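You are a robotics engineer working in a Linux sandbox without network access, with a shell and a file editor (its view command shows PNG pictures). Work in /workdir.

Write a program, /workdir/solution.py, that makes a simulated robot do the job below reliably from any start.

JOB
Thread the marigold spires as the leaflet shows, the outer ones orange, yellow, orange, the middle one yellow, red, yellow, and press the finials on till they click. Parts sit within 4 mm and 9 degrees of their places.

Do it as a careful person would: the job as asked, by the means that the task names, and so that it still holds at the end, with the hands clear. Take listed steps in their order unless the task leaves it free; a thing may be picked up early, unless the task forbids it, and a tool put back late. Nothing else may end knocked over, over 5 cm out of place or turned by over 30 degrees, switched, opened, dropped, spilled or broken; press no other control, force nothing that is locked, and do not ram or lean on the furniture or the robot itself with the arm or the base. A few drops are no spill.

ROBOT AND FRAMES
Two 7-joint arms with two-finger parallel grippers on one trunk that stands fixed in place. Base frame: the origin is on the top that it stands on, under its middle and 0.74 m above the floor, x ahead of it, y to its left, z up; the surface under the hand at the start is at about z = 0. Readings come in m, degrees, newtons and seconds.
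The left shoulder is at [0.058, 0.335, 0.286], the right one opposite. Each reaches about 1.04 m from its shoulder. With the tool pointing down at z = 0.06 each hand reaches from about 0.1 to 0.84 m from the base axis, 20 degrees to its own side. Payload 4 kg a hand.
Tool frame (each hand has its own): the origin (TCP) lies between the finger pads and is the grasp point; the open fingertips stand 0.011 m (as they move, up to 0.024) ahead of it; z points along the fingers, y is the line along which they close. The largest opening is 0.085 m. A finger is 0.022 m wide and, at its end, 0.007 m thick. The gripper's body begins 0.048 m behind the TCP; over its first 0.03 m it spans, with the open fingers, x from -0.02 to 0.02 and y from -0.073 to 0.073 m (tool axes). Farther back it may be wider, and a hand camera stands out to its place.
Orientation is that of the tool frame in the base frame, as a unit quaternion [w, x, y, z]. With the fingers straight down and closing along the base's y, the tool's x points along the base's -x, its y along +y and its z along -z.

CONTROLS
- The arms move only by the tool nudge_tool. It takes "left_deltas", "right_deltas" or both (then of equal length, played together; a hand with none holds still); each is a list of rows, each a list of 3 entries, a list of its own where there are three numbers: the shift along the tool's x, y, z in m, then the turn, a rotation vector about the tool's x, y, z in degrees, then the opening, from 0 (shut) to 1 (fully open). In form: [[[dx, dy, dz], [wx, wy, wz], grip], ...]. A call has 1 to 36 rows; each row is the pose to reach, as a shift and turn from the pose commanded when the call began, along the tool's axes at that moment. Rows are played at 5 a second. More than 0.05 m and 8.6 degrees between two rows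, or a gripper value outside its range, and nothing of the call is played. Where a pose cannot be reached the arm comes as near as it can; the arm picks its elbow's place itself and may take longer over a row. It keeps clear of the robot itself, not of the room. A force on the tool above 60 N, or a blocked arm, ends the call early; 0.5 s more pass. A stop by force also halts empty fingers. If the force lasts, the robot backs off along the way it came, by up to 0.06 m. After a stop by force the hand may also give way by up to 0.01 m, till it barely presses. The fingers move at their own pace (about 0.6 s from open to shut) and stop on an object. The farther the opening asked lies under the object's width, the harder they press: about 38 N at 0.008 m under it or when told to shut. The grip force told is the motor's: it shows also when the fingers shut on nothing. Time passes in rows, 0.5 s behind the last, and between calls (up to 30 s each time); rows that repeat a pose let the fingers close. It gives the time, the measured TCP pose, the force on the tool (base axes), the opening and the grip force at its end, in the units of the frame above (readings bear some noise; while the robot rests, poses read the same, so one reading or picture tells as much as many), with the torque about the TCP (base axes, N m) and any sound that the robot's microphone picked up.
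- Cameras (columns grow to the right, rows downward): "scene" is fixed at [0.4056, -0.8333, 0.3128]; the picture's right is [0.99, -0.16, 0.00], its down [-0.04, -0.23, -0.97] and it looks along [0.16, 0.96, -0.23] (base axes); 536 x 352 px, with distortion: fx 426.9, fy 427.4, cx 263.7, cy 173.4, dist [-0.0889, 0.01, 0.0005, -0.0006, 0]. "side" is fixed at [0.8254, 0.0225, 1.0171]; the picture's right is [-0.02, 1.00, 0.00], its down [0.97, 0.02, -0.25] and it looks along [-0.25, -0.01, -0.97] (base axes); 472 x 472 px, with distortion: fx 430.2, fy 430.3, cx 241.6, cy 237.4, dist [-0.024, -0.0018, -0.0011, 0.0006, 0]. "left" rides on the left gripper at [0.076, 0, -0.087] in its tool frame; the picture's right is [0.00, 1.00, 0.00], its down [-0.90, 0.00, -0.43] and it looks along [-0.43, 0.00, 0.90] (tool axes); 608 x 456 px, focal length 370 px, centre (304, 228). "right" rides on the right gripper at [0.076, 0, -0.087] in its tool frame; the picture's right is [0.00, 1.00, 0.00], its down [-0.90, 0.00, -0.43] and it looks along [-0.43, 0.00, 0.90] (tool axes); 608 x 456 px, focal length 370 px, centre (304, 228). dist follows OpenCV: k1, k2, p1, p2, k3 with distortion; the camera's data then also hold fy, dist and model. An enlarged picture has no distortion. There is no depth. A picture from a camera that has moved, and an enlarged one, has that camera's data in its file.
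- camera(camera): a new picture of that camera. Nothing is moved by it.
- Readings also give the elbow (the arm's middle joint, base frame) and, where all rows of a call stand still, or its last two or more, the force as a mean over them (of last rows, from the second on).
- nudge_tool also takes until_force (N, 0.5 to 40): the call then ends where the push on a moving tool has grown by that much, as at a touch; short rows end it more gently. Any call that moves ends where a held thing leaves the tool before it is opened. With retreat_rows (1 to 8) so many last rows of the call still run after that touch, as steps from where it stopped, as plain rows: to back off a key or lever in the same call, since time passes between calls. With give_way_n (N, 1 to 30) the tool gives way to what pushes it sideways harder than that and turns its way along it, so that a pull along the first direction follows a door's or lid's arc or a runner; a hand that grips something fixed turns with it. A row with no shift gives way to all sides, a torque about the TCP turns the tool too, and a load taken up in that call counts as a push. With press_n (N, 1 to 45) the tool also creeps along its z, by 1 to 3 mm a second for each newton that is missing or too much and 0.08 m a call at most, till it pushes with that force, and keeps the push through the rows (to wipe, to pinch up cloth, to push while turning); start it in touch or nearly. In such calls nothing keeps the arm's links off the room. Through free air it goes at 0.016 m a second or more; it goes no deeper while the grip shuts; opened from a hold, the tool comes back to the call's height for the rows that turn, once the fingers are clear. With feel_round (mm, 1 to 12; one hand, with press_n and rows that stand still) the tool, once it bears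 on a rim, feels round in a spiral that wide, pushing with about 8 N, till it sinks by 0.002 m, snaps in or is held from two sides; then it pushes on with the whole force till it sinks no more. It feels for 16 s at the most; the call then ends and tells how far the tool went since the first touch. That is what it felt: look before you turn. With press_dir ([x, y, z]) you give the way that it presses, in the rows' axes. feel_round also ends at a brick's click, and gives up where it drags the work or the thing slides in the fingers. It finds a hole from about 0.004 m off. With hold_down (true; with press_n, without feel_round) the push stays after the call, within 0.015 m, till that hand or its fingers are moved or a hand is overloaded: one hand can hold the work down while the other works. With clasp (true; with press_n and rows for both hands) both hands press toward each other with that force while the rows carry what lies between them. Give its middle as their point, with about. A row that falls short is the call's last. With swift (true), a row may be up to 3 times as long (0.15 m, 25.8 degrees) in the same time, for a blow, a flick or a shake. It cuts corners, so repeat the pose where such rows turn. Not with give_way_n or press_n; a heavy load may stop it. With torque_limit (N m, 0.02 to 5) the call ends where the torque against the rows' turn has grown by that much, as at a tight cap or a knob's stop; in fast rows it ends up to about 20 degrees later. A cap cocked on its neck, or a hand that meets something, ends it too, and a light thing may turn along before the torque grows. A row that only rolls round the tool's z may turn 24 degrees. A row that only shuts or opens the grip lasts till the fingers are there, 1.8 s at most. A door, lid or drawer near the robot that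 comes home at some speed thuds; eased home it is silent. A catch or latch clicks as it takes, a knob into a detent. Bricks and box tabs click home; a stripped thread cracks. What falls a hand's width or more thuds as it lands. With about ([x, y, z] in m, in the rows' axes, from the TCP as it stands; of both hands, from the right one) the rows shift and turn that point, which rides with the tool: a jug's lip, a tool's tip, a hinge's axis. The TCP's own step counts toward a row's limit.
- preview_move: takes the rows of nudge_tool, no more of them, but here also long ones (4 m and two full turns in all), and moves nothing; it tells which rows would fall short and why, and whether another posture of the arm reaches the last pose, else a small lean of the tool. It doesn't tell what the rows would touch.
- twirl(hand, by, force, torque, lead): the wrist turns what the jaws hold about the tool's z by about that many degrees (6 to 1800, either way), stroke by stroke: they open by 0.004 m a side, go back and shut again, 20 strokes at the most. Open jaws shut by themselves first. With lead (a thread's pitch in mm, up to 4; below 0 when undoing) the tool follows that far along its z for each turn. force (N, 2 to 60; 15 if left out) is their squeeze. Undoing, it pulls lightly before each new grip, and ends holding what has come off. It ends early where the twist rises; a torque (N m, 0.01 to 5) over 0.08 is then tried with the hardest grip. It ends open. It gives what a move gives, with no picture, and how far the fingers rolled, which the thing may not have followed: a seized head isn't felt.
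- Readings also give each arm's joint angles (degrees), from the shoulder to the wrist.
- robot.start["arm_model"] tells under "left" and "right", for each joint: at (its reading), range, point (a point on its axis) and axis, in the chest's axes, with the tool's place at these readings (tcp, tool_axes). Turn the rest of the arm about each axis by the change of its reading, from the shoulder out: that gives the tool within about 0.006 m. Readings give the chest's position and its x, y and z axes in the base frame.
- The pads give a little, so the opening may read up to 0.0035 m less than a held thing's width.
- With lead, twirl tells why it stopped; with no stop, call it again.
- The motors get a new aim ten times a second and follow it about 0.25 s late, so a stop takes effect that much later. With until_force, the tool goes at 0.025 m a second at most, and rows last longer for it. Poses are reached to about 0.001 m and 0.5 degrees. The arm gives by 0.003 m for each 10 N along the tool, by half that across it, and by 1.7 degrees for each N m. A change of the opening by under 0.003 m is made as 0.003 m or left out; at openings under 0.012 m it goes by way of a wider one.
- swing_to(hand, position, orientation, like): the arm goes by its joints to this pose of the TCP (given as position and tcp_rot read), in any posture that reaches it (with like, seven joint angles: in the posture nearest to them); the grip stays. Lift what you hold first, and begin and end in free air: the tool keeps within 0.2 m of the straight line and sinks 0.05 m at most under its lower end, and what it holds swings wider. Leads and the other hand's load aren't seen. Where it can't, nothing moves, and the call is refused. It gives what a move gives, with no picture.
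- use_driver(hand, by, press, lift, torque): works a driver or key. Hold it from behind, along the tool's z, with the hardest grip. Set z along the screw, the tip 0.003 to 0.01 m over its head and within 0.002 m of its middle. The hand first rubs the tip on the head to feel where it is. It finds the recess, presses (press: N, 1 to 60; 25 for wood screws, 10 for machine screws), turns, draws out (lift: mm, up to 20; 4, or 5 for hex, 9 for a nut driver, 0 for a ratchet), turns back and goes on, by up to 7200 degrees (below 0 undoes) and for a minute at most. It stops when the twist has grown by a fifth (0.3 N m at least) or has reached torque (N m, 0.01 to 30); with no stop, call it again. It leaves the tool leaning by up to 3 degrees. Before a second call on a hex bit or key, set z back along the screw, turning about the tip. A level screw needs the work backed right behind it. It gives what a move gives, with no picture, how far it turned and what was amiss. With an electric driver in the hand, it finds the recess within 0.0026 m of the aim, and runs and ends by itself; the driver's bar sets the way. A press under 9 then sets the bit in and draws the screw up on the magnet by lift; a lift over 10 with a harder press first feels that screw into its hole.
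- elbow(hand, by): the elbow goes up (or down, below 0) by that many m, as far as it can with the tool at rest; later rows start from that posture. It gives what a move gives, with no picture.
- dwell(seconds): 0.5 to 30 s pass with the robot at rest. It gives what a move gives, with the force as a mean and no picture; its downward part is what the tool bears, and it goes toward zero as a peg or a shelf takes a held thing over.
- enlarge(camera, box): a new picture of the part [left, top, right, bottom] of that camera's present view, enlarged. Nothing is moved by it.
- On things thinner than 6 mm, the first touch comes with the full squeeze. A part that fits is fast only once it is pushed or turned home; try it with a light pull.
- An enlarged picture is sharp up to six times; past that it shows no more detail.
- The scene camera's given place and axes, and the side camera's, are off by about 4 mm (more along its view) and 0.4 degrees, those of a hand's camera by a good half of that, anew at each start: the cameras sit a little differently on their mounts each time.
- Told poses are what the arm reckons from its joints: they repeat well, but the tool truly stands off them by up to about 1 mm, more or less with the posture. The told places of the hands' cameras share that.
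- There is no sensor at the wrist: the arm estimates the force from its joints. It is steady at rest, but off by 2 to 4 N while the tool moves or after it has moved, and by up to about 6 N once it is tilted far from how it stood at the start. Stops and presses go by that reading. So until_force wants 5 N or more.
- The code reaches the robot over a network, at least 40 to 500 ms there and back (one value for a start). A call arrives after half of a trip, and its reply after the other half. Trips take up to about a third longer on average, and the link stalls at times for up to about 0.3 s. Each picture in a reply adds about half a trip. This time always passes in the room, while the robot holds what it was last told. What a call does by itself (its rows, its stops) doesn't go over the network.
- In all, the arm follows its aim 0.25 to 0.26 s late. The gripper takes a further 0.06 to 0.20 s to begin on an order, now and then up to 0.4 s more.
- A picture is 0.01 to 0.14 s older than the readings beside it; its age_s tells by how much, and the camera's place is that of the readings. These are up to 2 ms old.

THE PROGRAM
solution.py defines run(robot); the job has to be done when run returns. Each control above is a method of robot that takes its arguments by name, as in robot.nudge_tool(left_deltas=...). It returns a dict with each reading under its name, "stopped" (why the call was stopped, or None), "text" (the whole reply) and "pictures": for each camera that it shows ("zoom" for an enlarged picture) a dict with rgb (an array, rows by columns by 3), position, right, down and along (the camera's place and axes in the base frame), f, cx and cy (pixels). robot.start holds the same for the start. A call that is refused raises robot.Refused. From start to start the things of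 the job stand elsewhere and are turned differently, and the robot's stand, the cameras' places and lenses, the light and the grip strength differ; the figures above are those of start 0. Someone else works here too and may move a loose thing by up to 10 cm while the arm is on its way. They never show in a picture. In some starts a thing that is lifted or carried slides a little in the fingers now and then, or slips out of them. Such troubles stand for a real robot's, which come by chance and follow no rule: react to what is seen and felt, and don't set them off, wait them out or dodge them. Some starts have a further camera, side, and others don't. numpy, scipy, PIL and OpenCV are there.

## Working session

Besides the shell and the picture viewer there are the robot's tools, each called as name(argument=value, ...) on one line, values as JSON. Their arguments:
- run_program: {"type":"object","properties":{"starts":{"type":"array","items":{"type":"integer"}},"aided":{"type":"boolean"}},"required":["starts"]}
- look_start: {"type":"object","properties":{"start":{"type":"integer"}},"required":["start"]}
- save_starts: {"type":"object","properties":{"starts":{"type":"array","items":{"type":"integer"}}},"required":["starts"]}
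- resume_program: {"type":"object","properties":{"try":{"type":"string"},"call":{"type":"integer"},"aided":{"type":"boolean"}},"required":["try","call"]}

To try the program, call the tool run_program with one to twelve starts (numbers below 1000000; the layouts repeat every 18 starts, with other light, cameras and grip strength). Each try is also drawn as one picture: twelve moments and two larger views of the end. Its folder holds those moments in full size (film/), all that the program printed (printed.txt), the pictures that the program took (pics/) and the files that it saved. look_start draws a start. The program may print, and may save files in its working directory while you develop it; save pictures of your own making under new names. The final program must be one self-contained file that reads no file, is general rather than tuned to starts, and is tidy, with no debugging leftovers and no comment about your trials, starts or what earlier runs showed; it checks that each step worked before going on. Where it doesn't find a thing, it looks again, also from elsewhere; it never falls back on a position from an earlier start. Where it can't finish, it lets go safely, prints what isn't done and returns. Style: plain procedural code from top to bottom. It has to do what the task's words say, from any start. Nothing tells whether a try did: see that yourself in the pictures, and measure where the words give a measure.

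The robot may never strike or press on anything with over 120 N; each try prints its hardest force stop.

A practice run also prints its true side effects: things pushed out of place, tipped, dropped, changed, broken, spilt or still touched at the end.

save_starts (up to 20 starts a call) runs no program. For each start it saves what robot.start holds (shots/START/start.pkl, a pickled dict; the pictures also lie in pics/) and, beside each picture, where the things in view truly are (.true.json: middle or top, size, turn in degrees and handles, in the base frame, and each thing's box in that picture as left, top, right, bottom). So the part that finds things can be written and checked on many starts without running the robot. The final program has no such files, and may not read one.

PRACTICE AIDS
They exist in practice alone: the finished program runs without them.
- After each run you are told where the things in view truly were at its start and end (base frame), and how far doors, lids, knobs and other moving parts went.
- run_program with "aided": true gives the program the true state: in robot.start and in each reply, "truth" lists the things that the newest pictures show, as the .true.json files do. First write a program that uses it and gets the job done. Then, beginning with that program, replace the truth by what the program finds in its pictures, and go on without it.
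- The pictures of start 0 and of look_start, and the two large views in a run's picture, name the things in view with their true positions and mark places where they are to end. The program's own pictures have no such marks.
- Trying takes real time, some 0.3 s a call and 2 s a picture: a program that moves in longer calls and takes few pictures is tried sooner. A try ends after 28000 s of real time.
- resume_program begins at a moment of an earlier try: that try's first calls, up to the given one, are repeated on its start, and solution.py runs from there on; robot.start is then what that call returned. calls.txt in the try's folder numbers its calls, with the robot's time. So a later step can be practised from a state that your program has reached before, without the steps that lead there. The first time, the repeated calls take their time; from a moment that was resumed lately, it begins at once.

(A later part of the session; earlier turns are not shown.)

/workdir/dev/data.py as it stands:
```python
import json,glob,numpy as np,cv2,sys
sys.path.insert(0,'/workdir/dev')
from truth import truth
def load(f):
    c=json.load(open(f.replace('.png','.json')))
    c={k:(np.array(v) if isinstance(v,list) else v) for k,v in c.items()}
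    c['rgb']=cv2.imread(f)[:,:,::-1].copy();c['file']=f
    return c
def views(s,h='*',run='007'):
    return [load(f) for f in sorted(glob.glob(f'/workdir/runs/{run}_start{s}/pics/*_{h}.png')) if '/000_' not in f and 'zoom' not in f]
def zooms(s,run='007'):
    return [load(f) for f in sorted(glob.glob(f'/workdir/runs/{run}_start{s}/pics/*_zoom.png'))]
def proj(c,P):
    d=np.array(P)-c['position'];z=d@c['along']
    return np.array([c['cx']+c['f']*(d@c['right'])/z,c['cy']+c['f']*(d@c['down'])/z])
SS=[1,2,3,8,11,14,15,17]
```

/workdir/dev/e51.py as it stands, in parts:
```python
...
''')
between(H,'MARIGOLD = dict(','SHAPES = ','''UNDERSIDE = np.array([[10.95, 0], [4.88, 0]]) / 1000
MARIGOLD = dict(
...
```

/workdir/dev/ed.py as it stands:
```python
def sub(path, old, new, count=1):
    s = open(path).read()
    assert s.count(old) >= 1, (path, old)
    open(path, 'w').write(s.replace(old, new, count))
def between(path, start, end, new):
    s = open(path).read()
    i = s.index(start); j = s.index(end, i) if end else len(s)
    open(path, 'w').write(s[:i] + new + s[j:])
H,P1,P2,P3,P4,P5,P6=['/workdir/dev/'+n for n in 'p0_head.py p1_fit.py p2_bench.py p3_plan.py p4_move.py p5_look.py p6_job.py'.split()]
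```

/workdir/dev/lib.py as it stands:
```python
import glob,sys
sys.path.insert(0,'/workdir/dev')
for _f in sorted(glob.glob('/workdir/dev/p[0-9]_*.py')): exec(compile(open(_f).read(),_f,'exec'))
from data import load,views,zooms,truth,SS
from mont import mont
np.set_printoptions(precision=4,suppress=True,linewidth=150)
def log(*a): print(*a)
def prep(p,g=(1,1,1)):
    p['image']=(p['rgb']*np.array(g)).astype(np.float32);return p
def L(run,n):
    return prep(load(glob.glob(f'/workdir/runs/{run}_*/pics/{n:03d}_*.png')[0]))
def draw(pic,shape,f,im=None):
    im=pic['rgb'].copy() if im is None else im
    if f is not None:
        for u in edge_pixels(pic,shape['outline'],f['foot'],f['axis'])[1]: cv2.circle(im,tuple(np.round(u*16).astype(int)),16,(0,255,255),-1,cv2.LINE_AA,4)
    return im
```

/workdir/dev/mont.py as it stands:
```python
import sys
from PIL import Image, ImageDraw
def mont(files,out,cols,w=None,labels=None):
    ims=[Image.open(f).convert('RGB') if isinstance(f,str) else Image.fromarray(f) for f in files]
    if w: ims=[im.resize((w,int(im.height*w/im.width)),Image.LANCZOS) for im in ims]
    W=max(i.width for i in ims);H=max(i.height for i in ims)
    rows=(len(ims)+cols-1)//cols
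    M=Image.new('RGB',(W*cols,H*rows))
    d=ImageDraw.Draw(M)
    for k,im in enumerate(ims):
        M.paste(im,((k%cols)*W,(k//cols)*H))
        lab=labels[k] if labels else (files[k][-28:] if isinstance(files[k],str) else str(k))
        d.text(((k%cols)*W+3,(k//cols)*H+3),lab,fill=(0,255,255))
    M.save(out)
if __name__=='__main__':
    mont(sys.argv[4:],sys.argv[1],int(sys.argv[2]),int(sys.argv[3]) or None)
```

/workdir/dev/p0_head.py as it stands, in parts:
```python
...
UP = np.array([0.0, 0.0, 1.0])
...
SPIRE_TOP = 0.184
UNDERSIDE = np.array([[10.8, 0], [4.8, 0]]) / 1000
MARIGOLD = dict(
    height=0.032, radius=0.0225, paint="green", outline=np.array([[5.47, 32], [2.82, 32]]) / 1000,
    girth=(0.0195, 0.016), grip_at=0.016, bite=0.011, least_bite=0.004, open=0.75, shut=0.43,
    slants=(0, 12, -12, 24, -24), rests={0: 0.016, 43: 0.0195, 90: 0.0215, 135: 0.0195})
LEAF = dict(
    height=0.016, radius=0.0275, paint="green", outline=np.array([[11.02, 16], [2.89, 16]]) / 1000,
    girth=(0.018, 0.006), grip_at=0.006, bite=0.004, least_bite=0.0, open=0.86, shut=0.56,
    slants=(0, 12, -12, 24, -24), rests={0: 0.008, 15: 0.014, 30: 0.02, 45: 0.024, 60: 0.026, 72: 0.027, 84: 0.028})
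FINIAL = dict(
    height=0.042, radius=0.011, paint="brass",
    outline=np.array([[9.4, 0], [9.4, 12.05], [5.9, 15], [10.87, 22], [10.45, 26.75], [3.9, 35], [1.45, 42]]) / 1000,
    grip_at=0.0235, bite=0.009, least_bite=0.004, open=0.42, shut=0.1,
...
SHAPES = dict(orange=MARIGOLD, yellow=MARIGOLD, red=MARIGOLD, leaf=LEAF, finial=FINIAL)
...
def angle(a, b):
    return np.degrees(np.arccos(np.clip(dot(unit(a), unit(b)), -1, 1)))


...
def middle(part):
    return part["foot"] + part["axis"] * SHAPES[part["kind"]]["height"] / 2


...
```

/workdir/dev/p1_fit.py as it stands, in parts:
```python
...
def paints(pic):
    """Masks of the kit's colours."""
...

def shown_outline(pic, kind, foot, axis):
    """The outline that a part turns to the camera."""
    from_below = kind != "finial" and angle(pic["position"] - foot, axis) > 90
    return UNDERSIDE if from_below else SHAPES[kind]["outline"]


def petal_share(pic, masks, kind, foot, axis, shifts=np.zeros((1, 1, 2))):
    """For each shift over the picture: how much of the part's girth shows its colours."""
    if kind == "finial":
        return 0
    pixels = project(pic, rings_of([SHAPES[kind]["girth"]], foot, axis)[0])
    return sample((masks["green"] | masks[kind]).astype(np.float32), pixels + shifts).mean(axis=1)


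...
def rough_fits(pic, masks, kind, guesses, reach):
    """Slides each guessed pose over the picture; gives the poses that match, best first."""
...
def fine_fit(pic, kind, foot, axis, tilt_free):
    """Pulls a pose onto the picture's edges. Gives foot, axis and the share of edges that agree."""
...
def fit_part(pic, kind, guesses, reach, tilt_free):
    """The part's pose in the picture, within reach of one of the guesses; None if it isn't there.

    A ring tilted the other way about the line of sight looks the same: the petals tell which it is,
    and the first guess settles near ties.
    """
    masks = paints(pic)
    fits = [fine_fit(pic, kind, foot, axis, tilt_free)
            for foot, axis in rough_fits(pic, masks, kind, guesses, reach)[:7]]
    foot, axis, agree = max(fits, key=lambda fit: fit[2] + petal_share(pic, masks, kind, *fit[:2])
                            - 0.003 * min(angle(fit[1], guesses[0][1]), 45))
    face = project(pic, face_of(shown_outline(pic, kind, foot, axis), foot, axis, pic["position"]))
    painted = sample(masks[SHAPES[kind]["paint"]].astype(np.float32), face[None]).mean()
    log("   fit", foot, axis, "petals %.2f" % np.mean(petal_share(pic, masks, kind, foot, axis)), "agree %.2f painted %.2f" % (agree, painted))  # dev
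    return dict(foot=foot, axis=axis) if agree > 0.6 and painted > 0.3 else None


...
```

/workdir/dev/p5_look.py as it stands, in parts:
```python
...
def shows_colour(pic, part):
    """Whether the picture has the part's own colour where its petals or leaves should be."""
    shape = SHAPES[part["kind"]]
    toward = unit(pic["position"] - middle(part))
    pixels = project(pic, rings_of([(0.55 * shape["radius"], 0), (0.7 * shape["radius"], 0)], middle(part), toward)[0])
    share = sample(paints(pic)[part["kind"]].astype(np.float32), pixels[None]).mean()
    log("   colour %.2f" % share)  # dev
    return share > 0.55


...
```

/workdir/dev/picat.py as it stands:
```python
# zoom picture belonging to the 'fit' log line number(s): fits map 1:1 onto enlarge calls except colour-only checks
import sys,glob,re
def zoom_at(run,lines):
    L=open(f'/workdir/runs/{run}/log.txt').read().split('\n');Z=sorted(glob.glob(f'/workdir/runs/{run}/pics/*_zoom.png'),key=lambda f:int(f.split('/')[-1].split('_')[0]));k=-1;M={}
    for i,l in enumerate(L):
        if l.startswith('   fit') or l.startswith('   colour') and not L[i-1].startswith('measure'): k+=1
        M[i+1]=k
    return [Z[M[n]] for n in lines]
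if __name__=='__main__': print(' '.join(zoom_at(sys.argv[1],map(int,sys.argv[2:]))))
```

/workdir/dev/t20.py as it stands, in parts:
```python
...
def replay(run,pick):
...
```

```bash
cd /workdir; cat dev/t20.py; sed -n 175,270p runs/017_start28/log.txt | cut -c1-230; python3 dev/picat.py 017_start28 194 198 204
```

```text
# replay the logged close-ups of parts through the new measure; compare with the logged truth
from lib import *
import lib,re,sys,time
from picat import zoom_at
LOG=[];lib.log=lambda *a:LOG.append(a)
def replay(run,pick):
    n,s=run.split('_start');Lg=open(f'/workdir/runs/{run}/log.txt').read().split('\n');Z=zoom_at(run,range(1,len(Lg)+1));cam={};G={}
    for i,l in enumerate(Lg):
        if l.startswith(('move','swing ')) and l.split()[1] in HANDS: hand=l.split()[1]
        if l.startswith('calibrate'): cam[l.split()[1]]=np.array(eval(re.findall(r'\[.*?\]',l)[2]))/1000
        case=pick(Lg,i)
        if case:
            G.setdefault(hand,None)
            if G[hand] is None: G[hand]=colour_gains(views(s,hand,n)[:7])
            p=load(Z[i]);p['position']=p['position']+np.column_stack([p['right'],p['down'],p['along']])@cam[hand];prep(p,G[hand])
            lib.close_up=lambda *a:p;part,known,info=case;LOG.clear()
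            seen=measure(SimpleNamespace(truth=None),hand,part,known)
            yield i+1,p,part,seen,info,[a for a in LOG if a[0]=='   fit']
def look(Lg,i):
    if Lg[i].startswith('   fit') and not any(x.startswith('   fit') for x in Lg[i+1:i+3] if 0):
        js=[j for j in range(i) if Lg[j].startswith('LOOK')]
        if js and not Lg[i+1].startswith('   fit') and 'finial' not in Lg[i+1]:
            w=Lg[js[-1]].split();c=np.array(eval(re.findall(r'\[.*?\]',Lg[js[-1]])[0]))
            return dict(kind=w[1],foot=c*[1,1,0]+[.002,-.002,.008],axis=UP),False,(c,int(w[-1]))
if __name__=='__main__':
  ims=[]
  for s in(0,26,33):
    for n,p,part,seen,(c,t),f in replay(f'018_start{s}',look):
        print(s,n,part['kind'],'true tilt',t,'->',seen and('tilt %.0f'%angle(seen['axis'],UP),((middle(seen)-c)*1e3).round(1),'view %.0f'%angle(p['position']-c,seen['axis'])),f[0][3:])
move left 7 [0.51, 0.375, 0.4] err [0.1, 0.9, 0.3] 0.4 F [-1.5, -0.8, 0.8] 0.0851 0.0 [-22, 21, -26, 65, 9, 96, -26] eo=0.04  t=232
move right 7 [0.51, -0.375, 0.4] err [-0.3, -2.0, 0.2] 0.3 F [-0.6, 0.3, -1.3] 0.0851 0.1 [-16, 20, -15, 65, 5, 95, 27] eo=0.03  t=232
move left 7 [0.6, 0.145, 0.39] err [-0.5, -1.1, -0.6] 0.3 F [-2.1, -1.5, 1.6] 0.0851 0.0 [15, 26, -26, 65, 34, 80, -65] eo=0.05  t=235
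move right 7 [0.6, -0.145, 0.39] err [-0.7, 1.6, -2.0] 0.5 F [-1.5, 0.2, -0.8] 0.0851 0.2 [4, 19, -19, 75, 6, 62, 2] eo=0.03  t=235
move left 5 [0.64, 0.285, 0.37] err [-0.2, -0.0, 0.4] 0.2 F [-1.0, -1.6, -0.3] 0.0851 0.0 [6, 16, -17, 94, 51, 48, -75] eo=0.03  t=237
move right 5 [0.64, -0.285, 0.37] err [1.4, -0.4, 0.3] 0.3 F [-2.0, 0.9, -1.1] 0.0851 0.0 [-39, 17, -41, 96, -17, 31, 40] eo=0.07  t=237
move left 5 [0.6, 0.435, 0.39] err [0.0, 0.0, -0.1] 0.2 F [-1.3, -1.6, 1.5] 0.0851 0.0 [-27, 17, -28, 78, 20, 64, -28] eo=0.04  t=239
move right 5 [0.6, -0.435, 0.39] err [-0.3, -0.7, -0.2] 0.4 F [-1.4, 1.9, -0.4] 0.0851 0.1 [-42, 22, -32, 73, -4, 68, 39] eo=0.06  t=239
move left 6 [0.4, 0.46, 0.4] err [0.5, -0.2, 0.2] 0.2 F [-0.7, 0.1, 1.2] 0.0851 0.1 [-45, 9, -28, 81, 4, 91, 16] eo=0.03  t=241
move right 6 [0.4, -0.46, 0.4] err [0.1, 1.1, 0.8] 0.3 F [-0.6, -0.4, 0.0] 0.0851 0.0 [-40, 8, -23, 82, 3, 91, 17] eo=0.02  t=241
plinth 0.90 [0.5542, 0.0112, 0.0] 40
leaflet 2.48/0.98 [0.4528, 0.2256, 0.0] 60
mat 1.01 [0.357, -0.1885, 0.0] 44
mat 0.74 [0.7373, 0.2053, 0.0] 42
survey [('yellow', [0.612, 0.205], 0.95), ('yellow', [0.69, 0.27], 0.94), ('yellow', [0.802, 0.262], 0.93), ('yellow', [0.855, 0.2], 0.93), ('orange', [0.742, 0.21], 0.91), ('orange', [0.68, 0.157], 0.91), ('orange', [0.732, 0.097
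===  leaf rod [0.6193, 0.0659, 0.15] from [0.1875, 0.0475, 0.008]
swing left [0.3798, 0.2003, 0.3481] err [-0.0, -0.7, -0.6] dq [55, -3, 14, 12, -2, -10, -4] off [-4, 0, -3, 0, 0, 0, 0] dt=10.2  t=252
swing left [0.1875, 0.0475, 0.3] err [-0.1, -0.4, -0.4] dq [59, -3, 17, 12, -2, -10, -4] off [-13, 0, -13, 0, 1, 0, -1] dt=3.2  t=255
move left 5 [0.1875, 0.0475, 0.136] err [-0.5, 0.5, 0.3] 0.3 F [0.1, -0.5, 1.9] 0.0733 0.1 [54, 16, -13, 126, 6, 39, 4] eo=0.03  t=257
   fit [0.1805, 0.05, -0.0006] [0.0029, -0.0012, 1.0] agree 0.65 painted 1.00
measure leaf [0.1805, 0.05, 0.0074] tilt 0.2 az -23 truth (0.8, [-0.5, -0.0, -0.6], 180)
   colour 0.99
move left 3 [0.1805, 0.05, 0.0714] err [-0.3, -0.6, 0.2] 0.4 F [-1.0, -0.5, 1.1] 0.0733 0.1 [57, 26, -12, 131, 12, 25, 4] eo=0.03  t=259
   fit [0.1805, 0.0522, -0.0013] [-0.0137, -0.1532, 0.9881] agree 0.62 painted 1.00
measure leaf [0.1804, 0.051, 0.0066] tilt 8.9 az -95 truth (1.9, [-0.6, 1.0, -1.4], 180)
   colour 0.94
grasp left slant 0 direct True cost 1.7549 z [0.0, 0.0, -1.0] x [0.1305, -0.9914, 0.0]
move left 3 [0.1795, 0.0441, 0.0586] err [0.2, -0.2, 0.4] 0.5 F [-0.1, -1.3, 2.8] 0.0733 0.1 [65, 31, -8, 123, 14, 35, -2] eo=0.03  t=260
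move left 8 [0.18, 0.0495, 0.024] err [0.0, 0.7, -0.3] 0.3 F [-1.1, -1.2, 0.5] 0.0733 0.0 [65, 36, -6, 125, 16, 28, -3] eo=0.03  t=263
   fit [0.1803, 0.0505, 0.0] [0.0101, -0.1278, 0.9918] agree 0.61 painted 1.00
measure leaf [0.1804, 0.0495, 0.0079] tilt 7.4 az -85 truth (0.8, [-0.6, -0.5, -0.1], 180)
   colour 0.81
move left 4 [0.18, 0.0502, 0.0237] err [0.7, -0.2, 0.2] 0.5 F [-0.5, -1.3, 0.4] 0.0547 34.8 [65, 36, -7, 125, 16, 28, -2] eo=0.03  t=265
move left 3 [0.1807, 0.05, 0.0639] err [-1.2, -0.1, -0.2] 0.3 F [-0.3, -1.2, 0.6] 0.0547 34.7 [63, 30, -9, 124, 14, 35, -1] eo=0.03  t=266
move left 4 [0.1795, 0.0499, 0.22] err [0.2, -0.1, -0.6] 0.1 F [0.2, -1.0, 0.5] 0.0547 34.3 [60, 12, -12, 111, 6, 65, 8] eo=0.02  t=268
move left 1 [0.1795, 0.0499, 0.26] err [0.0, 0.5, 0.4] 0.2 F [-1.1, -0.9, 0.0] 0.0547 34.0 [60, 9, -12, 106, 5, 73, 9] eo=0.02  t=269
move left 1 [0.1795, 0.0499, 0.3] err [0.1, -0.5, 0.2] 0.4 F [-0.1, -0.1, 0.1] 0.0547 35.1 [59, 7, -13, 101, 5, 80, 10] eo=0.01  t=270
swing left [0.5718, 0.0506, 0.215] err [0.2, -0.3, 0.2] dq [-30, 34, 13, -39, -5, -4, 34] off [-1, 0, 0, 1, 0, 0, 0] dt=2.8  t=272
move left 2 [0.5718, 0.0506, 0.215] err [0.2, -0.2, -0.0] 0.1 F [-1.3, -0.8, 1.0] 0.0547 34.8 [28, 41, 0, 63, 0, 76, 43] eo=0.00  t=274
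   fit [0.5722, 0.0482, 0.1911] [0.0297, 0.0181, 0.9994] agree 0.58 painted 1.00
measure leaf [0.5724, 0.0483, 0.1991] tilt 2.0 az 31 truth (0.7, [-0.6, 0.3, 0.1], 171)
   colour 0.80
held [2.136, 0.5253, 23.9174] [-0.0064, -0.035, -0.9994]
   fit [0.6194, 0.0651, 0.1462] [0.0003, 0.0018, 1.0] agree 0.93 painted 1.00
move left 5 [0.6648, 0.0802, 0.2167] err [-0.6, 1.4, -0.6] 0.2 F [-1.1, 0.0, 0.7] 0.0547 34.3 [23, 52, 0, 41, 1, 86, 49] eo=0.00  t=279
   fit [0.6155, 0.0655, 0.143] [0.0038, -0.0027, 1.0] agree 0.94 painted 1.00
rod [0.6187, 0.0627, 0.15] moved [-0.639, -3.155, 0.0] miss [0.2774, 0.2102]
move left 6 [0.6178, 0.0645, 0.1809] err [-0.2, -0.6, 0.1] 0.2 F [-1.4, -0.4, 2.3] 0.0547 34.3 [26, 47, 0, 58, 2, 74, 45] eo=0.01  t=281
   fit [0.6189, 0.0622, 0.1566] [-0.0433, -0.0097, 0.999] agree 0.60 painted 1.00
measure leaf [0.6186, 0.0621, 0.1646] tilt 2.5 az -167 truth (0.6, [-0.4, 0.1, -0.4], 171)
   colour 0.79
held [2.1692, 0.0128, 24.3663] [-0.0093, 0.0134, -0.9999]
move left 3 [0.6184, 0.0647, 0.1814] err [0.1, -0.2, -0.1] 0.2 F [-1.5, -0.5, 2.3] 0.0547 34.4 [25, 49, -1, 54, 1, 78, 46] eo=0.01  t=283
   fit [0.6188, 0.0626, 0.1577] [0.0168, -0.0423, 0.999] agree 0.50 painted 1.00
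measure leaf [0.6189, 0.0622, 0.1657] tilt 2.6 az -68 truth (0.4, [-0.1, 0.2, -0.3], 172)
   colour 0.78
held [2.2217, -0.005, 23.617] [0.0333, 0.0109, -0.9994]
move left 3 [0.618, 0.0656, 0.1805] err [0.6, -0.1, -0.0] 0.3 F [-0.2, 0.1, 1.5] 0.0547 34.9 [24, 48, -2, 57, 0, 74, 47] eo=0.01  t=284
   fit [0.6189, 0.0625, 0.1566] [0.0313, 0.0206, 0.9993] agree 0.57 painted 1.00
measure leaf [0.6192, 0.0627, 0.1646] tilt 2.1 az 33 truth (1.0, [-0.8, -0.3, -0.4], 169)
   colour 0.78
held [2.2042, 0.4166, 23.9764] [0.0203, -0.0285, -0.9994]
move left 3 [0.6176, 0.0652, 0.1809] err [-0.1, 0.4, 0.2] 0.2 F [-1.1, 0.3, 0.7] 0.0547 34.2 [25, 46, -1, 60, 1, 72, 46] eo=0.01  t=286
   fit [0.6187, 0.0624, 0.1582] [-0.0203, 0.0206, 0.9996] agree 0.60 painted 1.00
measure leaf [0.6185, 0.0625, 0.1662] tilt 1.7 az 135 truth (0.7, [-0.5, -0.5, 0.2], 170)
   colour 0.78
held [2.8832, 0.5073, 22.9577] [-0.0014, -0.0147, -0.9999]
move left 2 [0.5755, 0.0859, 0.22] err [-0.5, -0.5, -0.2] 0.0 F [-0.1, 0.2, 1.0] 0.0547 34.9 [25, 38, -2, 69, 1, 71, 46] eo=0.01  t=287
swing left [0.6082, 0.0129, 0.22] err [0.1, 0.1, 0.1] dq [6, 13, 2, -25, 0, 15, -65] off [0, -1, 1, 1, -1, -1, 1] dt=4.1  t=291
move left 2 [0.6082, 0.0129, 0.2143] err [-0.2, -0.2, -0.1] 0.2 F [0.4, -0.3, 1.4] 0.0547 34.4 [31, 50, 1, 46, 0, 84, -18] eo=0.00  t=293
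   fit [0.6098, 0.0124, 0.1895] [-0.0092, 0.0133, 0.9999] agree 0.57 painted 1.00
measure leaf [0.6097, 0.0125, 0.1975] tilt 0.9 az 125 truth (2.1, [-1.3, -0.5, -1.5], 171)
   colour 0.81
held [1.8241, 0.2306, 24.7052] [-0.013, -0.0231, -0.9996]
   fit [0.6165, 0.0651, 0.1448] [0.0028, -0.0054, 1.0] agree 0.95 painted 1.00
move left 5 [0.6296, 0.11, 0.2161] err [0.5, -0.3, 0.3] 0.5 F [-1.4, -0.9, 0.4] 0.054 25.5 [22, 47, 1, 52, 1, 82, -9] eo=0.00  t=298
   fit [0.614, 0.0615, 0.1419] [0.0015, -0.0002, 1.0] agree 0.95 painted 1.00
rod [0.6186, 0.0629, 0.15] moved [-0.1071, 0.1617, 0.0] miss [0.0879, 0.0562]
move left 6 [0.617, 0.0629, 0.1817] err [-0.4, 0.0, 0.7] 0.4 F [-2.0, -0.4, -1.2] 0.054 25.3 [26, 49, 1, 54, 1, 78, -14] eo=0.00  t=300
   fit [0.6185, 0.0634, 0.1584] [0.005, -0.0395, 0.9992] agree 0.57 painted 1.00
measure leaf [0.6186, 0.0631, 0.1664] tilt 2.3 az -83 truth (0.8, [-0.4, 0.1, -0.6], 172)
   colour 0.83
held [2.125, -0.2303, 24.0196] [-0.0017, 0.011, -0.9999]
move left 3 [0.6166, 0.0633, 0.181] err [0.3, 0.3, -0.0] 0.7 F [-0.9, 0.5, 1.3] 0.054 26.1 [25, 48, 0, 57, -1, 75, -13] eo=0.00  t=302
   fit [0.6185, 0.0632, 0.1567] [0.0091, 0.0054, 0.9999] agree 0.57 painted 1.00
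measure leaf [0.6185, 0.0632, 0.1647] tilt 0.6 az 31 truth (0.6, [-0.5, 0.2, -0.3], 171)
   colour 0.83
held [1.6203, -0.2864, 24.322] [0.0074, 0.0091, -0.9999]
move left 1 [0.6168, 0.0632, 0.1813] err [0.3, -0.6, -0.9] 0.5 F [-1.2, 1.0, 0.6] 0.054 26.0 [25, 48, 0, 57, 0, 75, -13] eo=0.00  t=303
move left 15 [0.6168, 0.0632, 0.108] err [-0.3, -0.1, 0.2] 0.2 F [0.4, 0.0, 0.7] 0.054 25.9 [25, 51, 0, 63, 0, 65, -13] eo=0.00  t=307
move left 4 [0.6165, 0.0631, 0.1082] err [0.0, 0.1, 0.2] 0.0 F [0.2, 0.0, 0.7] 0.0733 0.1 [25, 51, 0, 63, 0, 65, -13] eo=0.00  t=308
move left 5 [0.6165, 0.0632, 0.2] err [0.0, 0.8, 0.1] 0.0 F [-0.5, -0.3, 0.2] 0.0733 0.0 [25, 47, 0, 55, 0, 78, -13] eo=0.00  t=310
   colour 0.96
===  orange rod [0.4891, -0.0434, 0.15] from [0.7425, 0.21, 0.008]
move left 1 [0.6165, 0.064, 0.22] err [-0.1, -0.1, 0.7] 0.0 F [-1.6, -0.6, 1.3] 0.0642 0.2 [25, 46, 0, 52, 0, 81, -13] eo=0.00  t=312
swing left [0.7425, 0.21, 0.18] err [0.2, 0.3, -1.3] dq [-15, 18, 0, -31, 0, 13, 18] off [-1, 0, 0, 0, 0, 0, 1] dt=2.2  t=314
/workdir/runs/017_start28/pics/209_zoom.png /workdir/runs/017_start28/pics/212_zoom.png /workdir/runs/017_start28/pics/215_zoom.png
```

```bash
cd /workdir; python3 dev/mont.py dev/m1.png 3 600 runs/017_start28/pics/209_zoom.png runs/017_start28/pics/212_zoom.png runs/017_start28/pics/215_zoom.png $(ls runs/017_start28/pics/*_zoom.png | sed -n '11,13p'); grep -n "measure leaf" runs/017_start28/log.txt | head -8 | cut -c1-150
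```

```text
65:measure leaf [0.489, -0.2229, 0.0161] tilt 0.5 az -42 truth (1.1, [0.0, 1.1, 0.1], 0)
69:measure leaf [0.4895, -0.223, 0.0161] tilt 0.6 az -48 truth (1.1, [0.5, 1.0, 0.1], 0)
75:measure leaf [0.4896, -0.2232, 0.0163] tilt 0.4 az -44 truth (1.0, [0.6, 0.8, 0.3], 0)
83:measure leaf [0.5381, -0.0374, 0.2022] tilt 0.8 az -121 truth (1.3, [1.1, 0.6, 0.2], 1)
92:measure leaf [0.4875, -0.0419, 0.1653] tilt 0.5 az 119 truth (1.8, [1.5, 1.1, 0.3], 1)
104:measure leaf [0.2834, -0.2577, 0.0158] tilt 0.4 az -66 truth (1.4, [0.4, 1.3, -0.2], 0)
112:measure leaf [0.2823, -0.2588, 0.0161] tilt 0.6 az -147 truth (0.7, [-0.7, 0.2, 0.1], 0)
118:measure leaf [0.2824, -0.2586, 0.0158] tilt 0.4 az -159 truth (0.8, [-0.6, 0.4, -0.2], 0)
```

View /workdir/dev/m1.png

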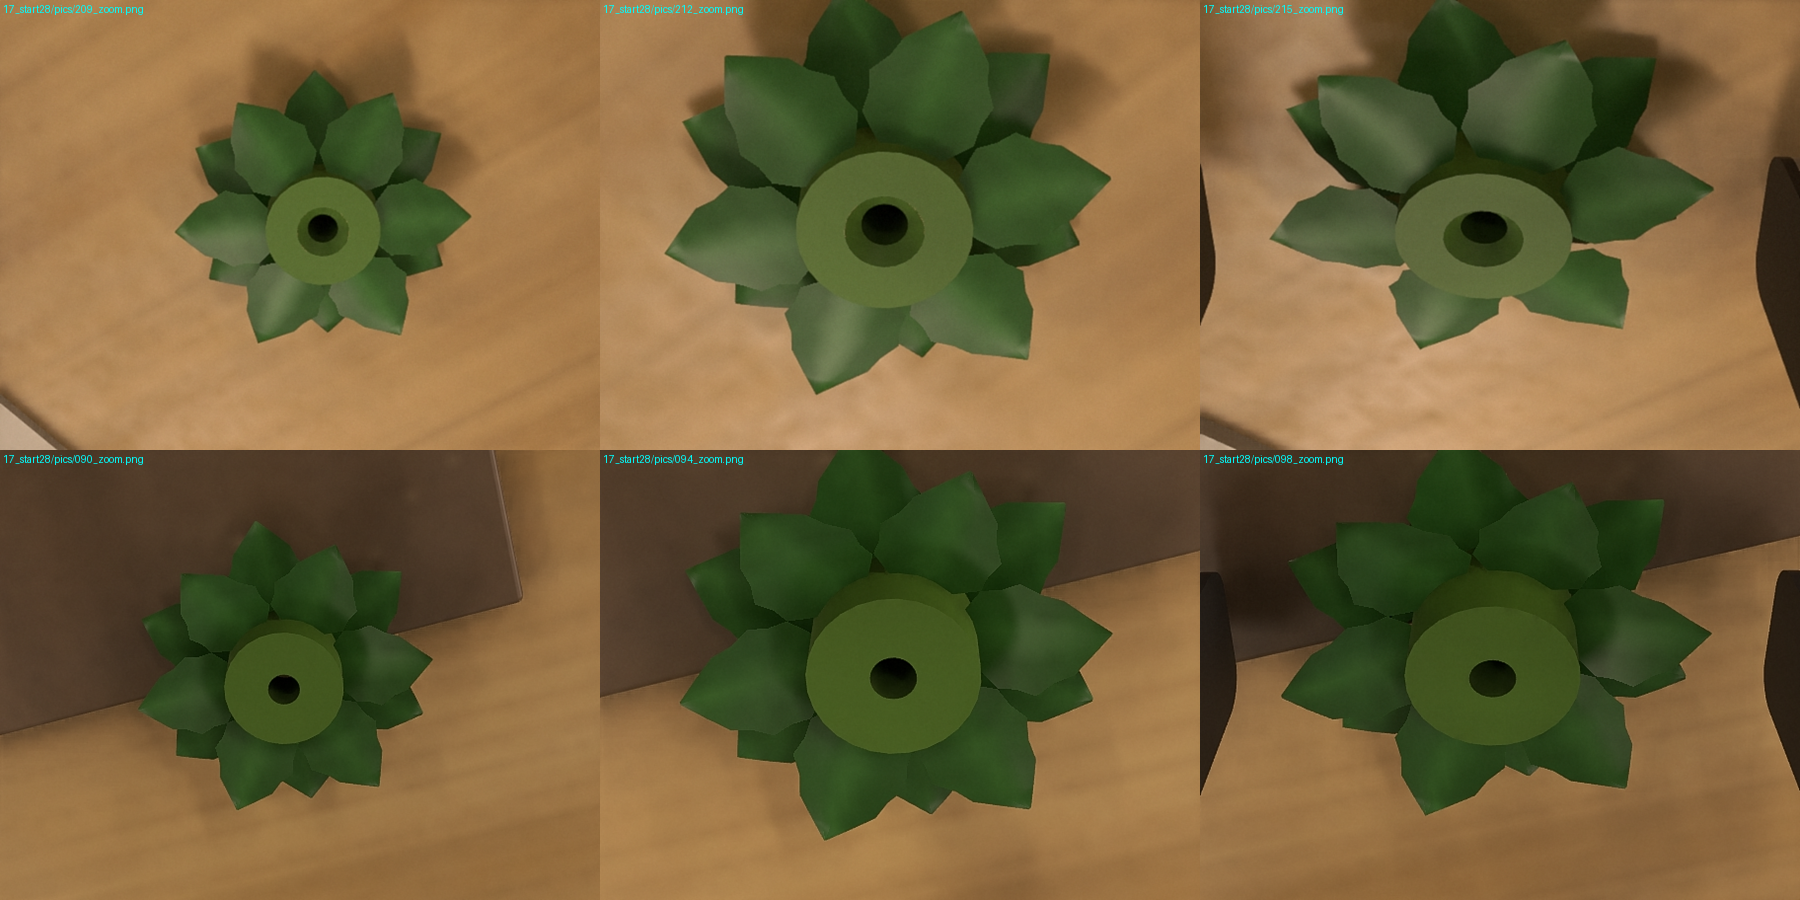

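```bash
cd /workdir; cat dev/lib.py | head -40; cat > dev/t22.py <<'E'
from t20 import *
def pick(Lg,i):
    if i+1 in (194,198,204,213,221) or (Lg[i].startswith('   fit') and Lg[i+1].startswith('measure leaf') and i<130):
        if not Lg[i+1].startswith('measure'): return
        l=Lg[i+1];c=np.array(eval(re.findall(r'\[.*?\]',l)[0]));tr=eval(l.split('truth ')[1]);true=c-np.array(tr[1])/1e3
        return dict(kind='leaf',foot=true-UP*.008+[.002,-.002,0],axis=UP),False,(true,tr[2])
for n,p,part,seen,(c,t),f in replay('017_start28',pick):
    print(n,t,seen and (middle(seen)-c).round(4),f[0][1:])
    for ax in (UP,-UP):
        foot,axis,agree=fine_fit(p,'leaf',c-ax*.008,ax,6)
        print('    ',((foot+axis*.008-c)*1e3).round(1),axis.round(2),agree, petal_share(p,paints(p),'leaf',foot,axis))
E
cd dev; python3 t22.py
```

```text
import glob,sys
sys.path.insert(0,'/workdir/dev')
for _f in sorted(glob.glob('/workdir/dev/p[0-9]_*.py')): exec(compile(open(_f).read(),_f,'exec'))
from data import load,views,zooms,truth,SS
from mont import mont
np.set_printoptions(precision=4,suppress=True,linewidth=150)
def log(*a): print(*a)
def prep(p,g=(1,1,1)):
    p['image']=(p['rgb']*np.array(g)).astype(np.float32);return p
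def L(run,n):
    return prep(load(glob.glob(f'/workdir/runs/{run}_*/pics/{n:03d}_*.png')[0]))
def draw(pic,shape,f,im=None):
    im=pic['rgb'].copy() if im is None else im
    if f is not None:
        for u in edge_pixels(pic,shape['outline'],f['foot'],f['axis'])[1]: cv2.circle(im,tuple(np.round(u*16).astype(int)),16,(0,255,255),-1,cv2.LINE_AA,4)
    return im
64 0 [0.     0.0011 0.0001] (array([ 0.489 , -0.2228,  0.0081]), array([ 0.0069, -0.0074,  0.9999]), 'petals 1.00', 'agree 0.97 painted 1.00')
     [0.  1.2 0.2] [ 0.01 -0.01  1.  ] 0.9722222222222222 [1.]
     [-0.7  2.5  4.1] [-0.    0.01 -1.  ] 0.4861111111111111 [1.]
68 0 [ 0.0005  0.0008 -0.0001] (array([ 0.4895, -0.2232,  0.0079]), array([ 0.0043, -0.0019,  1.    ]), 'petals 1.00', 'agree 0.94 painted 1.00')
     [0.5 1.  0.1] [ 0.01 -0.01  1.  ] 0.9444444444444444 [1.]
     [-0.3  2.3  2.9] [-0.01  0.   -1.  ] 0.4444444444444444 [1.]
74 0 [0.0006 0.0008 0.0003] (array([ 0.4896, -0.2232,  0.0083]), array([ 0.0049, -0.0042,  1.    ]), 'petals 1.00', 'agree 1.00 painted 1.00')
     [0.6 0.8 0.3] [ 0.01 -0.    1.  ] 1.0 [1.]
     [-0.1  2.   2. ] [-0.  0. -1.] 0.5 [1.]
82 1 [0.0011 0.0006 0.0002] (array([ 0.5382, -0.0373,  0.1942]), array([-0.0068, -0.0103,  0.9999]), 'petals 1.00', 'agree 0.92 painted 1.00')
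     [1.1 0.6 0.2] [-0.01 -0.01  1.  ] 0.9166666666666666 [1.]
     [ 1.5 -6.2 -6.8] [ 0.14 -0.01 -0.99] 0.3194444444444444 [1.]
91 1 [0.0015 0.0011 0.0003] (array([ 0.4875, -0.042 ,  0.1573]), array([-0.004 ,  0.0071,  1.    ]), 'petals 1.00', 'agree 0.97 painted 1.00')
     [1.5 1.1 0.3] [-0.    0.01  1.  ] 0.9722222222222222 [1.]
     [ 1.7 -7.8 -8.7] [ 0.12 -0.08 -0.99] 0.3194444444444444 [1.]
103 0 [ 0.0004  0.0013 -0.0002] (array([ 0.2834, -0.2577,  0.0078]), array([ 0.0035, -0.0063,  1.    ]), 'petals 1.00', 'agree 0.99 painted 1.00')
     [ 0.4  1.3 -0.2] [ 0.01 -0.01  1.  ] 0.9861111111111112 [1.]
     [0.5 2.8 3.7] [-0.  0. -1.] 0.4861111111111111 [1.]
111 0 [-0.0007  0.0002  0.    ] (array([ 0.2824, -0.2587,  0.008 ]), array([-0.0081, -0.0048,  1.    ]), 'petals 1.00', 'agree 0.97 painted 1.00')
     [-0.7  0.2  0. ] [-0.01 -0.    1.  ] 0.9722222222222222 [1.]
     [0.9 0.2 2.9] [ 0.01  0.   -1.  ] 0.4722222222222222 [1.]
117 0 [-0.0007  0.0004 -0.0002] (array([ 0.2824, -0.2586,  0.0078]), array([-0.0058, -0.0033,  1.    ]), 'petals 1.00', 'agree 0.96 painted 1.00')
     [-0.7  0.4 -0.2] [-0.01 -0.    1.  ] 0.9583333333333334 [1.]
     [0.8 0.4 1.6] [ 0.  0. -1.] 0.4583333333333333 [1.]
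125 0 [-0.0013 -0.0002 -0.0001] (array([ 0.5537, -0.0392,  0.1919]), array([-0.0031,  0.0005,  1.    ]), 'petals 1.00', 'agree 0.90 painted 1.00')
     [-1.3 -0.2 -0.1] [-0.  0.  1.] 0.8888888888888888 [1.]
     [ 0.2 -0.2  1.7] [ 0. -0. -1.] 0.4027777777777778 [1.]
194 180 [-0.0005 -0.0001 -0.0004] (array([ 0.1805,  0.0499, -0.0004]), array([0.003 , 0.0024, 1.    ]), 'petals 1.00', 'agree 0.65 painted 1.00')
     [-0.5 -0.1 -0.5] [0. 0. 1.] 0.6388888888888888 [1.]
     [-0.1 -1.4  3.5] [-0.01  0.01 -1.  ] 0.9722222222222222 [1.]
198 180 [-0.0007 -0.0015  0.0025] (array([0.1804, 0.0485, 0.0185]), array([-0.0024,  0.0054, -1.    ]), 'petals 1.00', 'agree 0.96 painted 1.00')
     [-0.6  1.  -1.5] [-0.02 -0.15  0.99] 0.6111111111111112 [1.]
     [-0.7 -1.5  2.5] [-0.    0.01 -1.  ] 0.9583333333333334 [1.]
204 180 [-0.0005 -0.0018  0.0016] (array([0.1805, 0.0482, 0.0176]), array([ 0.0039, -0.002 , -1.    ]), 'petals 0.92', 'agree 0.97 painted 1.00')
     [-0.6  0.3 -0.4] [-0. -0.  1.] 0.6388888888888888 [0.967]
     [-0.5 -1.9  1.6] [ 0. -0. -1.] 0.9722222222222222 [0.9181]
```

```bash
cd /workdir; cat > dev/e52.py <<'E'
from ed import *
sub(H,'UNDERSIDE = np.array([[10.8, 0], [4.8, 0]]) / 1000','UNDERSIDE = np.array([[10.95, 0], [4.88, 0]]) / 1000')
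sub(P1,'''    fits = [fine_fit(pic, kind, foot, axis, tilt_free)
            for foot, axis in rough_fits(pic, masks, kind, guesses, reach)[:7]]
''','''    ranked = rough_fits(pic, masks, kind, guesses, reach)
    fits = [fine_fit(pic, kind, *pose, tilt_free) for outline in (SHAPES[kind]["outline"], UNDERSIDE)
            for pose in [pose for pose in ranked if shown_outline(pic, kind, *pose) is outline][:7]]
''')
sub(P1,'if agree > 0.6 and painted > 0.3 else None','if agree > (0.52 if kind == "finial" else 0.68) and painted > 0.3 else None')
sub(P5,'return share > 0.55','return share > 0.42')
E
cd dev; python3 e52.py; python3 t22.py | grep -v '^     '; python3 t20.py
```

```text
64 0 [0.     0.0011 0.0001] (array([ 0.489 , -0.2228,  0.0081]), array([ 0.0069, -0.0074,  0.9999]), 'petals 1.00', 'agree 0.97 painted 1.00')
68 0 [ 0.0005  0.0008 -0.0001] (array([ 0.4895, -0.2232,  0.0079]), array([ 0.0043, -0.0019,  1.    ]), 'petals 1.00', 'agree 0.94 painted 1.00')
74 0 [0.0006 0.0008 0.0003] (array([ 0.4896, -0.2232,  0.0083]), array([ 0.0049, -0.0042,  1.    ]), 'petals 1.00', 'agree 1.00 painted 1.00')
82 1 [0.0011 0.0006 0.0002] (array([ 0.5382, -0.0373,  0.1942]), array([-0.0068, -0.0103,  0.9999]), 'petals 1.00', 'agree 0.92 painted 1.00')
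91 1 [0.0015 0.0011 0.0003] (array([ 0.4875, -0.042 ,  0.1573]), array([-0.004 ,  0.0071,  1.    ]), 'petals 1.00', 'agree 0.97 painted 1.00')
103 0 [ 0.0004  0.0013 -0.0002] (array([ 0.2834, -0.2577,  0.0078]), array([ 0.0035, -0.0063,  1.    ]), 'petals 1.00', 'agree 0.99 painted 1.00')
111 0 [-0.0007  0.0002  0.    ] (array([ 0.2824, -0.2587,  0.008 ]), array([-0.0081, -0.0048,  1.    ]), 'petals 1.00', 'agree 0.97 painted 1.00')
117 0 [-0.0007  0.0004 -0.0002] (array([ 0.2824, -0.2586,  0.0078]), array([-0.0058, -0.0033,  1.    ]), 'petals 1.00', 'agree 0.96 painted 1.00')
125 0 [-0.0013 -0.0002 -0.0001] (array([ 0.5537, -0.0392,  0.1919]), array([-0.0031,  0.0005,  1.    ]), 'petals 1.00', 'agree 0.90 painted 1.00')
194 180 [-0.0004 -0.0004  0.0007] (array([0.1807, 0.0495, 0.0167]), array([-0.0079,  0.0074, -0.9999]), 'petals 1.00', 'agree 0.97 painted 1.00')
198 180 [-0.0008 -0.0004  0.0004] (array([0.1803, 0.0495, 0.0164]), array([-0.002 ,  0.0053, -1.    ]), 'petals 1.00', 'agree 0.96 painted 1.00')
204 180 [-0.0006 -0.0006  0.0005] (array([0.1804, 0.0494, 0.0165]), array([ 0.0041, -0.0023, -1.    ]), 'petals 0.94', 'agree 0.97 painted 1.00')
0 347 orange true tilt 180 -> ('tilt 179', array([-2. ,  0.4, -5.2]), 'view 161') ('petals 1.00', 'agree 1.00 painted 1.00')
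0 354 yellow true tilt 43 -> ('tilt 43', array([ 0.9, -0.2,  1.9]), 'view 23') ('petals 1.00', 'agree 0.94 painted 1.00')
0 359 orange true tilt 43 -> ('tilt 43', array([-1.1, -0. , -4.6]), 'view 60') ('petals 0.96', 'agree 0.90 painted 1.00')
0 366 yellow true tilt 134 -> ('tilt 134', array([ 2.2, -2.3, -3. ]), 'view 151') ('petals 0.87', 'agree 0.90 painted 1.00')
26 353 orange true tilt 113 -> ('tilt 113', array([-2.1,  0.4, -6.5]), 'view 132') ('petals 1.00', 'agree 0.82 painted 1.00')
26 358 yellow true tilt 138 -> ('tilt 138', array([-1. , -0.4, -3. ]), 'view 117') ('petals 1.00', 'agree 0.81 painted 1.00')
26 363 yellow true tilt 90 -> None ('petals 1.00', 'agree 0.74 painted 0.18')
26 368 orange true tilt 43 -> ('tilt 44', array([ 0.1, -0.2, -1.8]), 'view 44') ('petals 0.97', 'agree 0.75 painted 1.00')
26 375 yellow true tilt 180 -> ('tilt 180', array([-1.5,  0.6, -3.9]), 'view 161') ('petals 1.00', 'agree 0.99 painted 1.00')
26 382 orange true tilt 90 -> None ('petals 1.00', 'agree 0.54 painted 0.53')
33 342 orange true tilt 134 -> ('tilt 135', array([-1.4,  0.6, -1.7]), 'view 114') ('petals 1.00', 'agree 0.96 painted 1.00')
33 345 yellow true tilt 43 -> ('tilt 42', array([0.7, 0.4, 1.4]), 'view 58') ('petals 1.00', 'agree 1.00 painted 1.00')
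```

```bash
cd /workdir; cat > dev/e53.py <<'E'
from ed import *
sub(H,'UNDERSIDE = np.array([[10.95, 0], [4.88, 0]]) / 1000\n','')
between(H,'MARIGOLD = dict(','FINIAL = dict(','''MARIGOLD = dict(
    height=0.032, radius=0.0225, paint="green", girth=(0.0195, 0.016),
    outline=np.array([[5.47, 32], [2.82, 32]]) / 1000, underside=np.array([[10.72, 0], [4.78, 0]]) / 1000,
    grip_at=0.016, bite=0.011, least_bite=0.004, open=0.75, shut=0.43,
    slants=(0, 12, -12, 24, -24), rests={0: 0.016, 43: 0.0195, 90: 0.0215, 135: 0.0195})
LEAF = dict(
    height=0.016, radius=0.0275, paint="green", girth=(0.018, 0.006),
    outline=np.array([[11.02, 16], [2.89, 16]]) / 1000, underside=np.array([[11.0, 0], [4.9, 0]]) / 1000,
    grip_at=0.006, bite=0.004, least_bite=0.0, open=0.86, shut=0.56,
    slants=(0, 12, -12, 24, -24), rests={0: 0.008, 15: 0.014, 30: 0.02, 45: 0.024, 60: 0.026, 72: 0.027, 84: 0.028})
''')
between(P1,'def shown_outline','def petal_share','''def from_below(pic, kind, foot, axis):
    """Whether the camera faces the underside of a hub, which has rings of its own."""
    return kind != "finial" and angle(pic["position"] - foot, axis) > 90


def shown_outline(pic, kind, foot, axis):
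    return SHAPES[kind]["underside" if from_below(pic, kind, foot, axis) else "outline"]


''')
sub(P1,'''for outline in (SHAPES[kind]["outline"], UNDERSIDE)
            for pose in [pose for pose in ranked if shown_outline(pic, kind, *pose) is outline][:7]]''','''for below in (False, True)
            for pose in [pose for pose in ranked if from_below(pic, kind, *pose) == below][:7]]''')
E
cd dev; python3 e53.py; python3 t20.py; time python3 t21.py 017_start27 017_start28 017_start34 016_start23 2>&1 | cut -c1-200
```

```text
0 347 orange true tilt 180 -> ('tilt 179', array([-0.4,  0.4, -1. ]), 'view 161') ('petals 1.00', 'agree 1.00 painted 1.00')
0 354 yellow true tilt 43 -> ('tilt 43', array([ 0.9, -0.2,  1.9]), 'view 23') ('petals 1.00', 'agree 0.94 painted 1.00')
0 359 orange true tilt 43 -> ('tilt 43', array([-1.1, -0. , -4.6]), 'view 60') ('petals 0.96', 'agree 0.90 painted 1.00')
0 366 yellow true tilt 134 -> ('tilt 134', array([0.9, 0.3, 0.5]), 'view 151') ('petals 0.86', 'agree 0.92 painted 1.00')
26 353 orange true tilt 113 -> ('tilt 113', array([-0.8,  0.5, -2.4]), 'view 132') ('petals 1.00', 'agree 0.82 painted 1.00')
26 358 yellow true tilt 138 -> ('tilt 138', array([ 1. , -0.4,  1.3]), 'view 117') ('petals 1.00', 'agree 0.79 painted 1.00')
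26 363 yellow true tilt 90 -> None ('petals 1.00', 'agree 0.74 painted 0.18')
26 368 orange true tilt 43 -> ('tilt 44', array([ 0.1, -0.2, -1.8]), 'view 44') ('petals 0.97', 'agree 0.75 painted 1.00')
26 375 yellow true tilt 180 -> ('tilt 180', array([-0. ,  0.5,  0.2]), 'view 161') ('petals 1.00', 'agree 0.99 painted 1.00')
26 382 orange true tilt 90 -> None ('petals 1.00', 'agree 0.54 painted 0.53')
33 342 orange true tilt 134 -> ('tilt 135', array([0.4, 0.5, 2.3]), 'view 114') ('petals 1.00', 'agree 0.96 painted 1.00')
33 345 yellow true tilt 43 -> ('tilt 42', array([0.7, 0.4, 1.4]), 'view 58') ('petals 1.00', 'agree 1.00 painted 1.00')
017_start27 192 finial first False err 1.4 old 1.8 dtilt 11 ('petals 0.00', 'agree 0.56 painted 0.83') []
017_start28 198 leaf first False err 99.0 old 1.9 dtilt 99 ('petals 1.00', 'agree 0.64 painted 1.00') []
017_start28 204 leaf first False err 99.0 old 0.8 dtilt 99 ('petals 0.96', 'agree 0.62 painted 1.00') []
017_start28 214 leaf first False err 99.0 old 0.7 dtilt 99 ('petals 0.92', 'agree 0.58 painted 1.00') []
017_start28 223 leaf first False err 99.0 old 0.6 dtilt 99 ('petals 0.93', 'agree 0.57 painted 1.00') []
017_start28 228 leaf first False err 99.0 old 0.4 dtilt 99 ('petals 0.93', 'agree 0.54 painted 1.00') []
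017_start28 233 leaf first False err 99.0 old 1.0 dtilt 99 ('petals 0.94', 'agree 0.56 painted 1.00') []
017_start28 238 leaf first False err 99.0 old 0.7 dtilt 99 ('petals 0.94', 'agree 0.51 painted 1.00') []
017_start28 245 leaf first False err 99.0 old 2.1 dtilt 99 ('petals 0.97', 'agree 0.56 painted 1.00') []
017_start28 254 leaf first False err 99.0 old 0.8 dtilt 99 ('petals 1.00', 'agree 0.57 painted 1.00') []
017_start28 259 leaf first False err 99.0 old 0.6 dtilt 99 ('petals 0.97', 'agree 0.58 painted 1.00') []
(0.016, False) 57 err [ 1.1 99. ] old [1.  1.8] agree min [0.51 0.54 0.56] colour min [0.9  0.9  0.91]
(0.016, True) 14 err [1.2 2.1] old [1.2 2.1] agree min [0.9  0.93 0.94] colour min [0.93 1.   1.  ]
(0.032, False) 164 err [1.  2.1] old [1.  2.4] agree min [0.9 0.9 0.9] colour min [0.81 0.81 0.82]
(0.032, True) 44 err [1.2 3.1] old [1.2 2.9] agree min [0.89 0.89 0.89] colour min [0.9  0.9  0.92]
(0.042, False) 68 err [1.4 2.2] old [1.4 2.2] agree min [0.56 0.7  0.71] colour min [1. 1. 1.]
(0.042, True) 17 err [1.2 2. ] old [1.2 3.9] agree min [0.75 0.76 0.79] colour min [1. 1. 1.]
real	1m58.218s
user	2m3.474s
sys	0m8.257s
```

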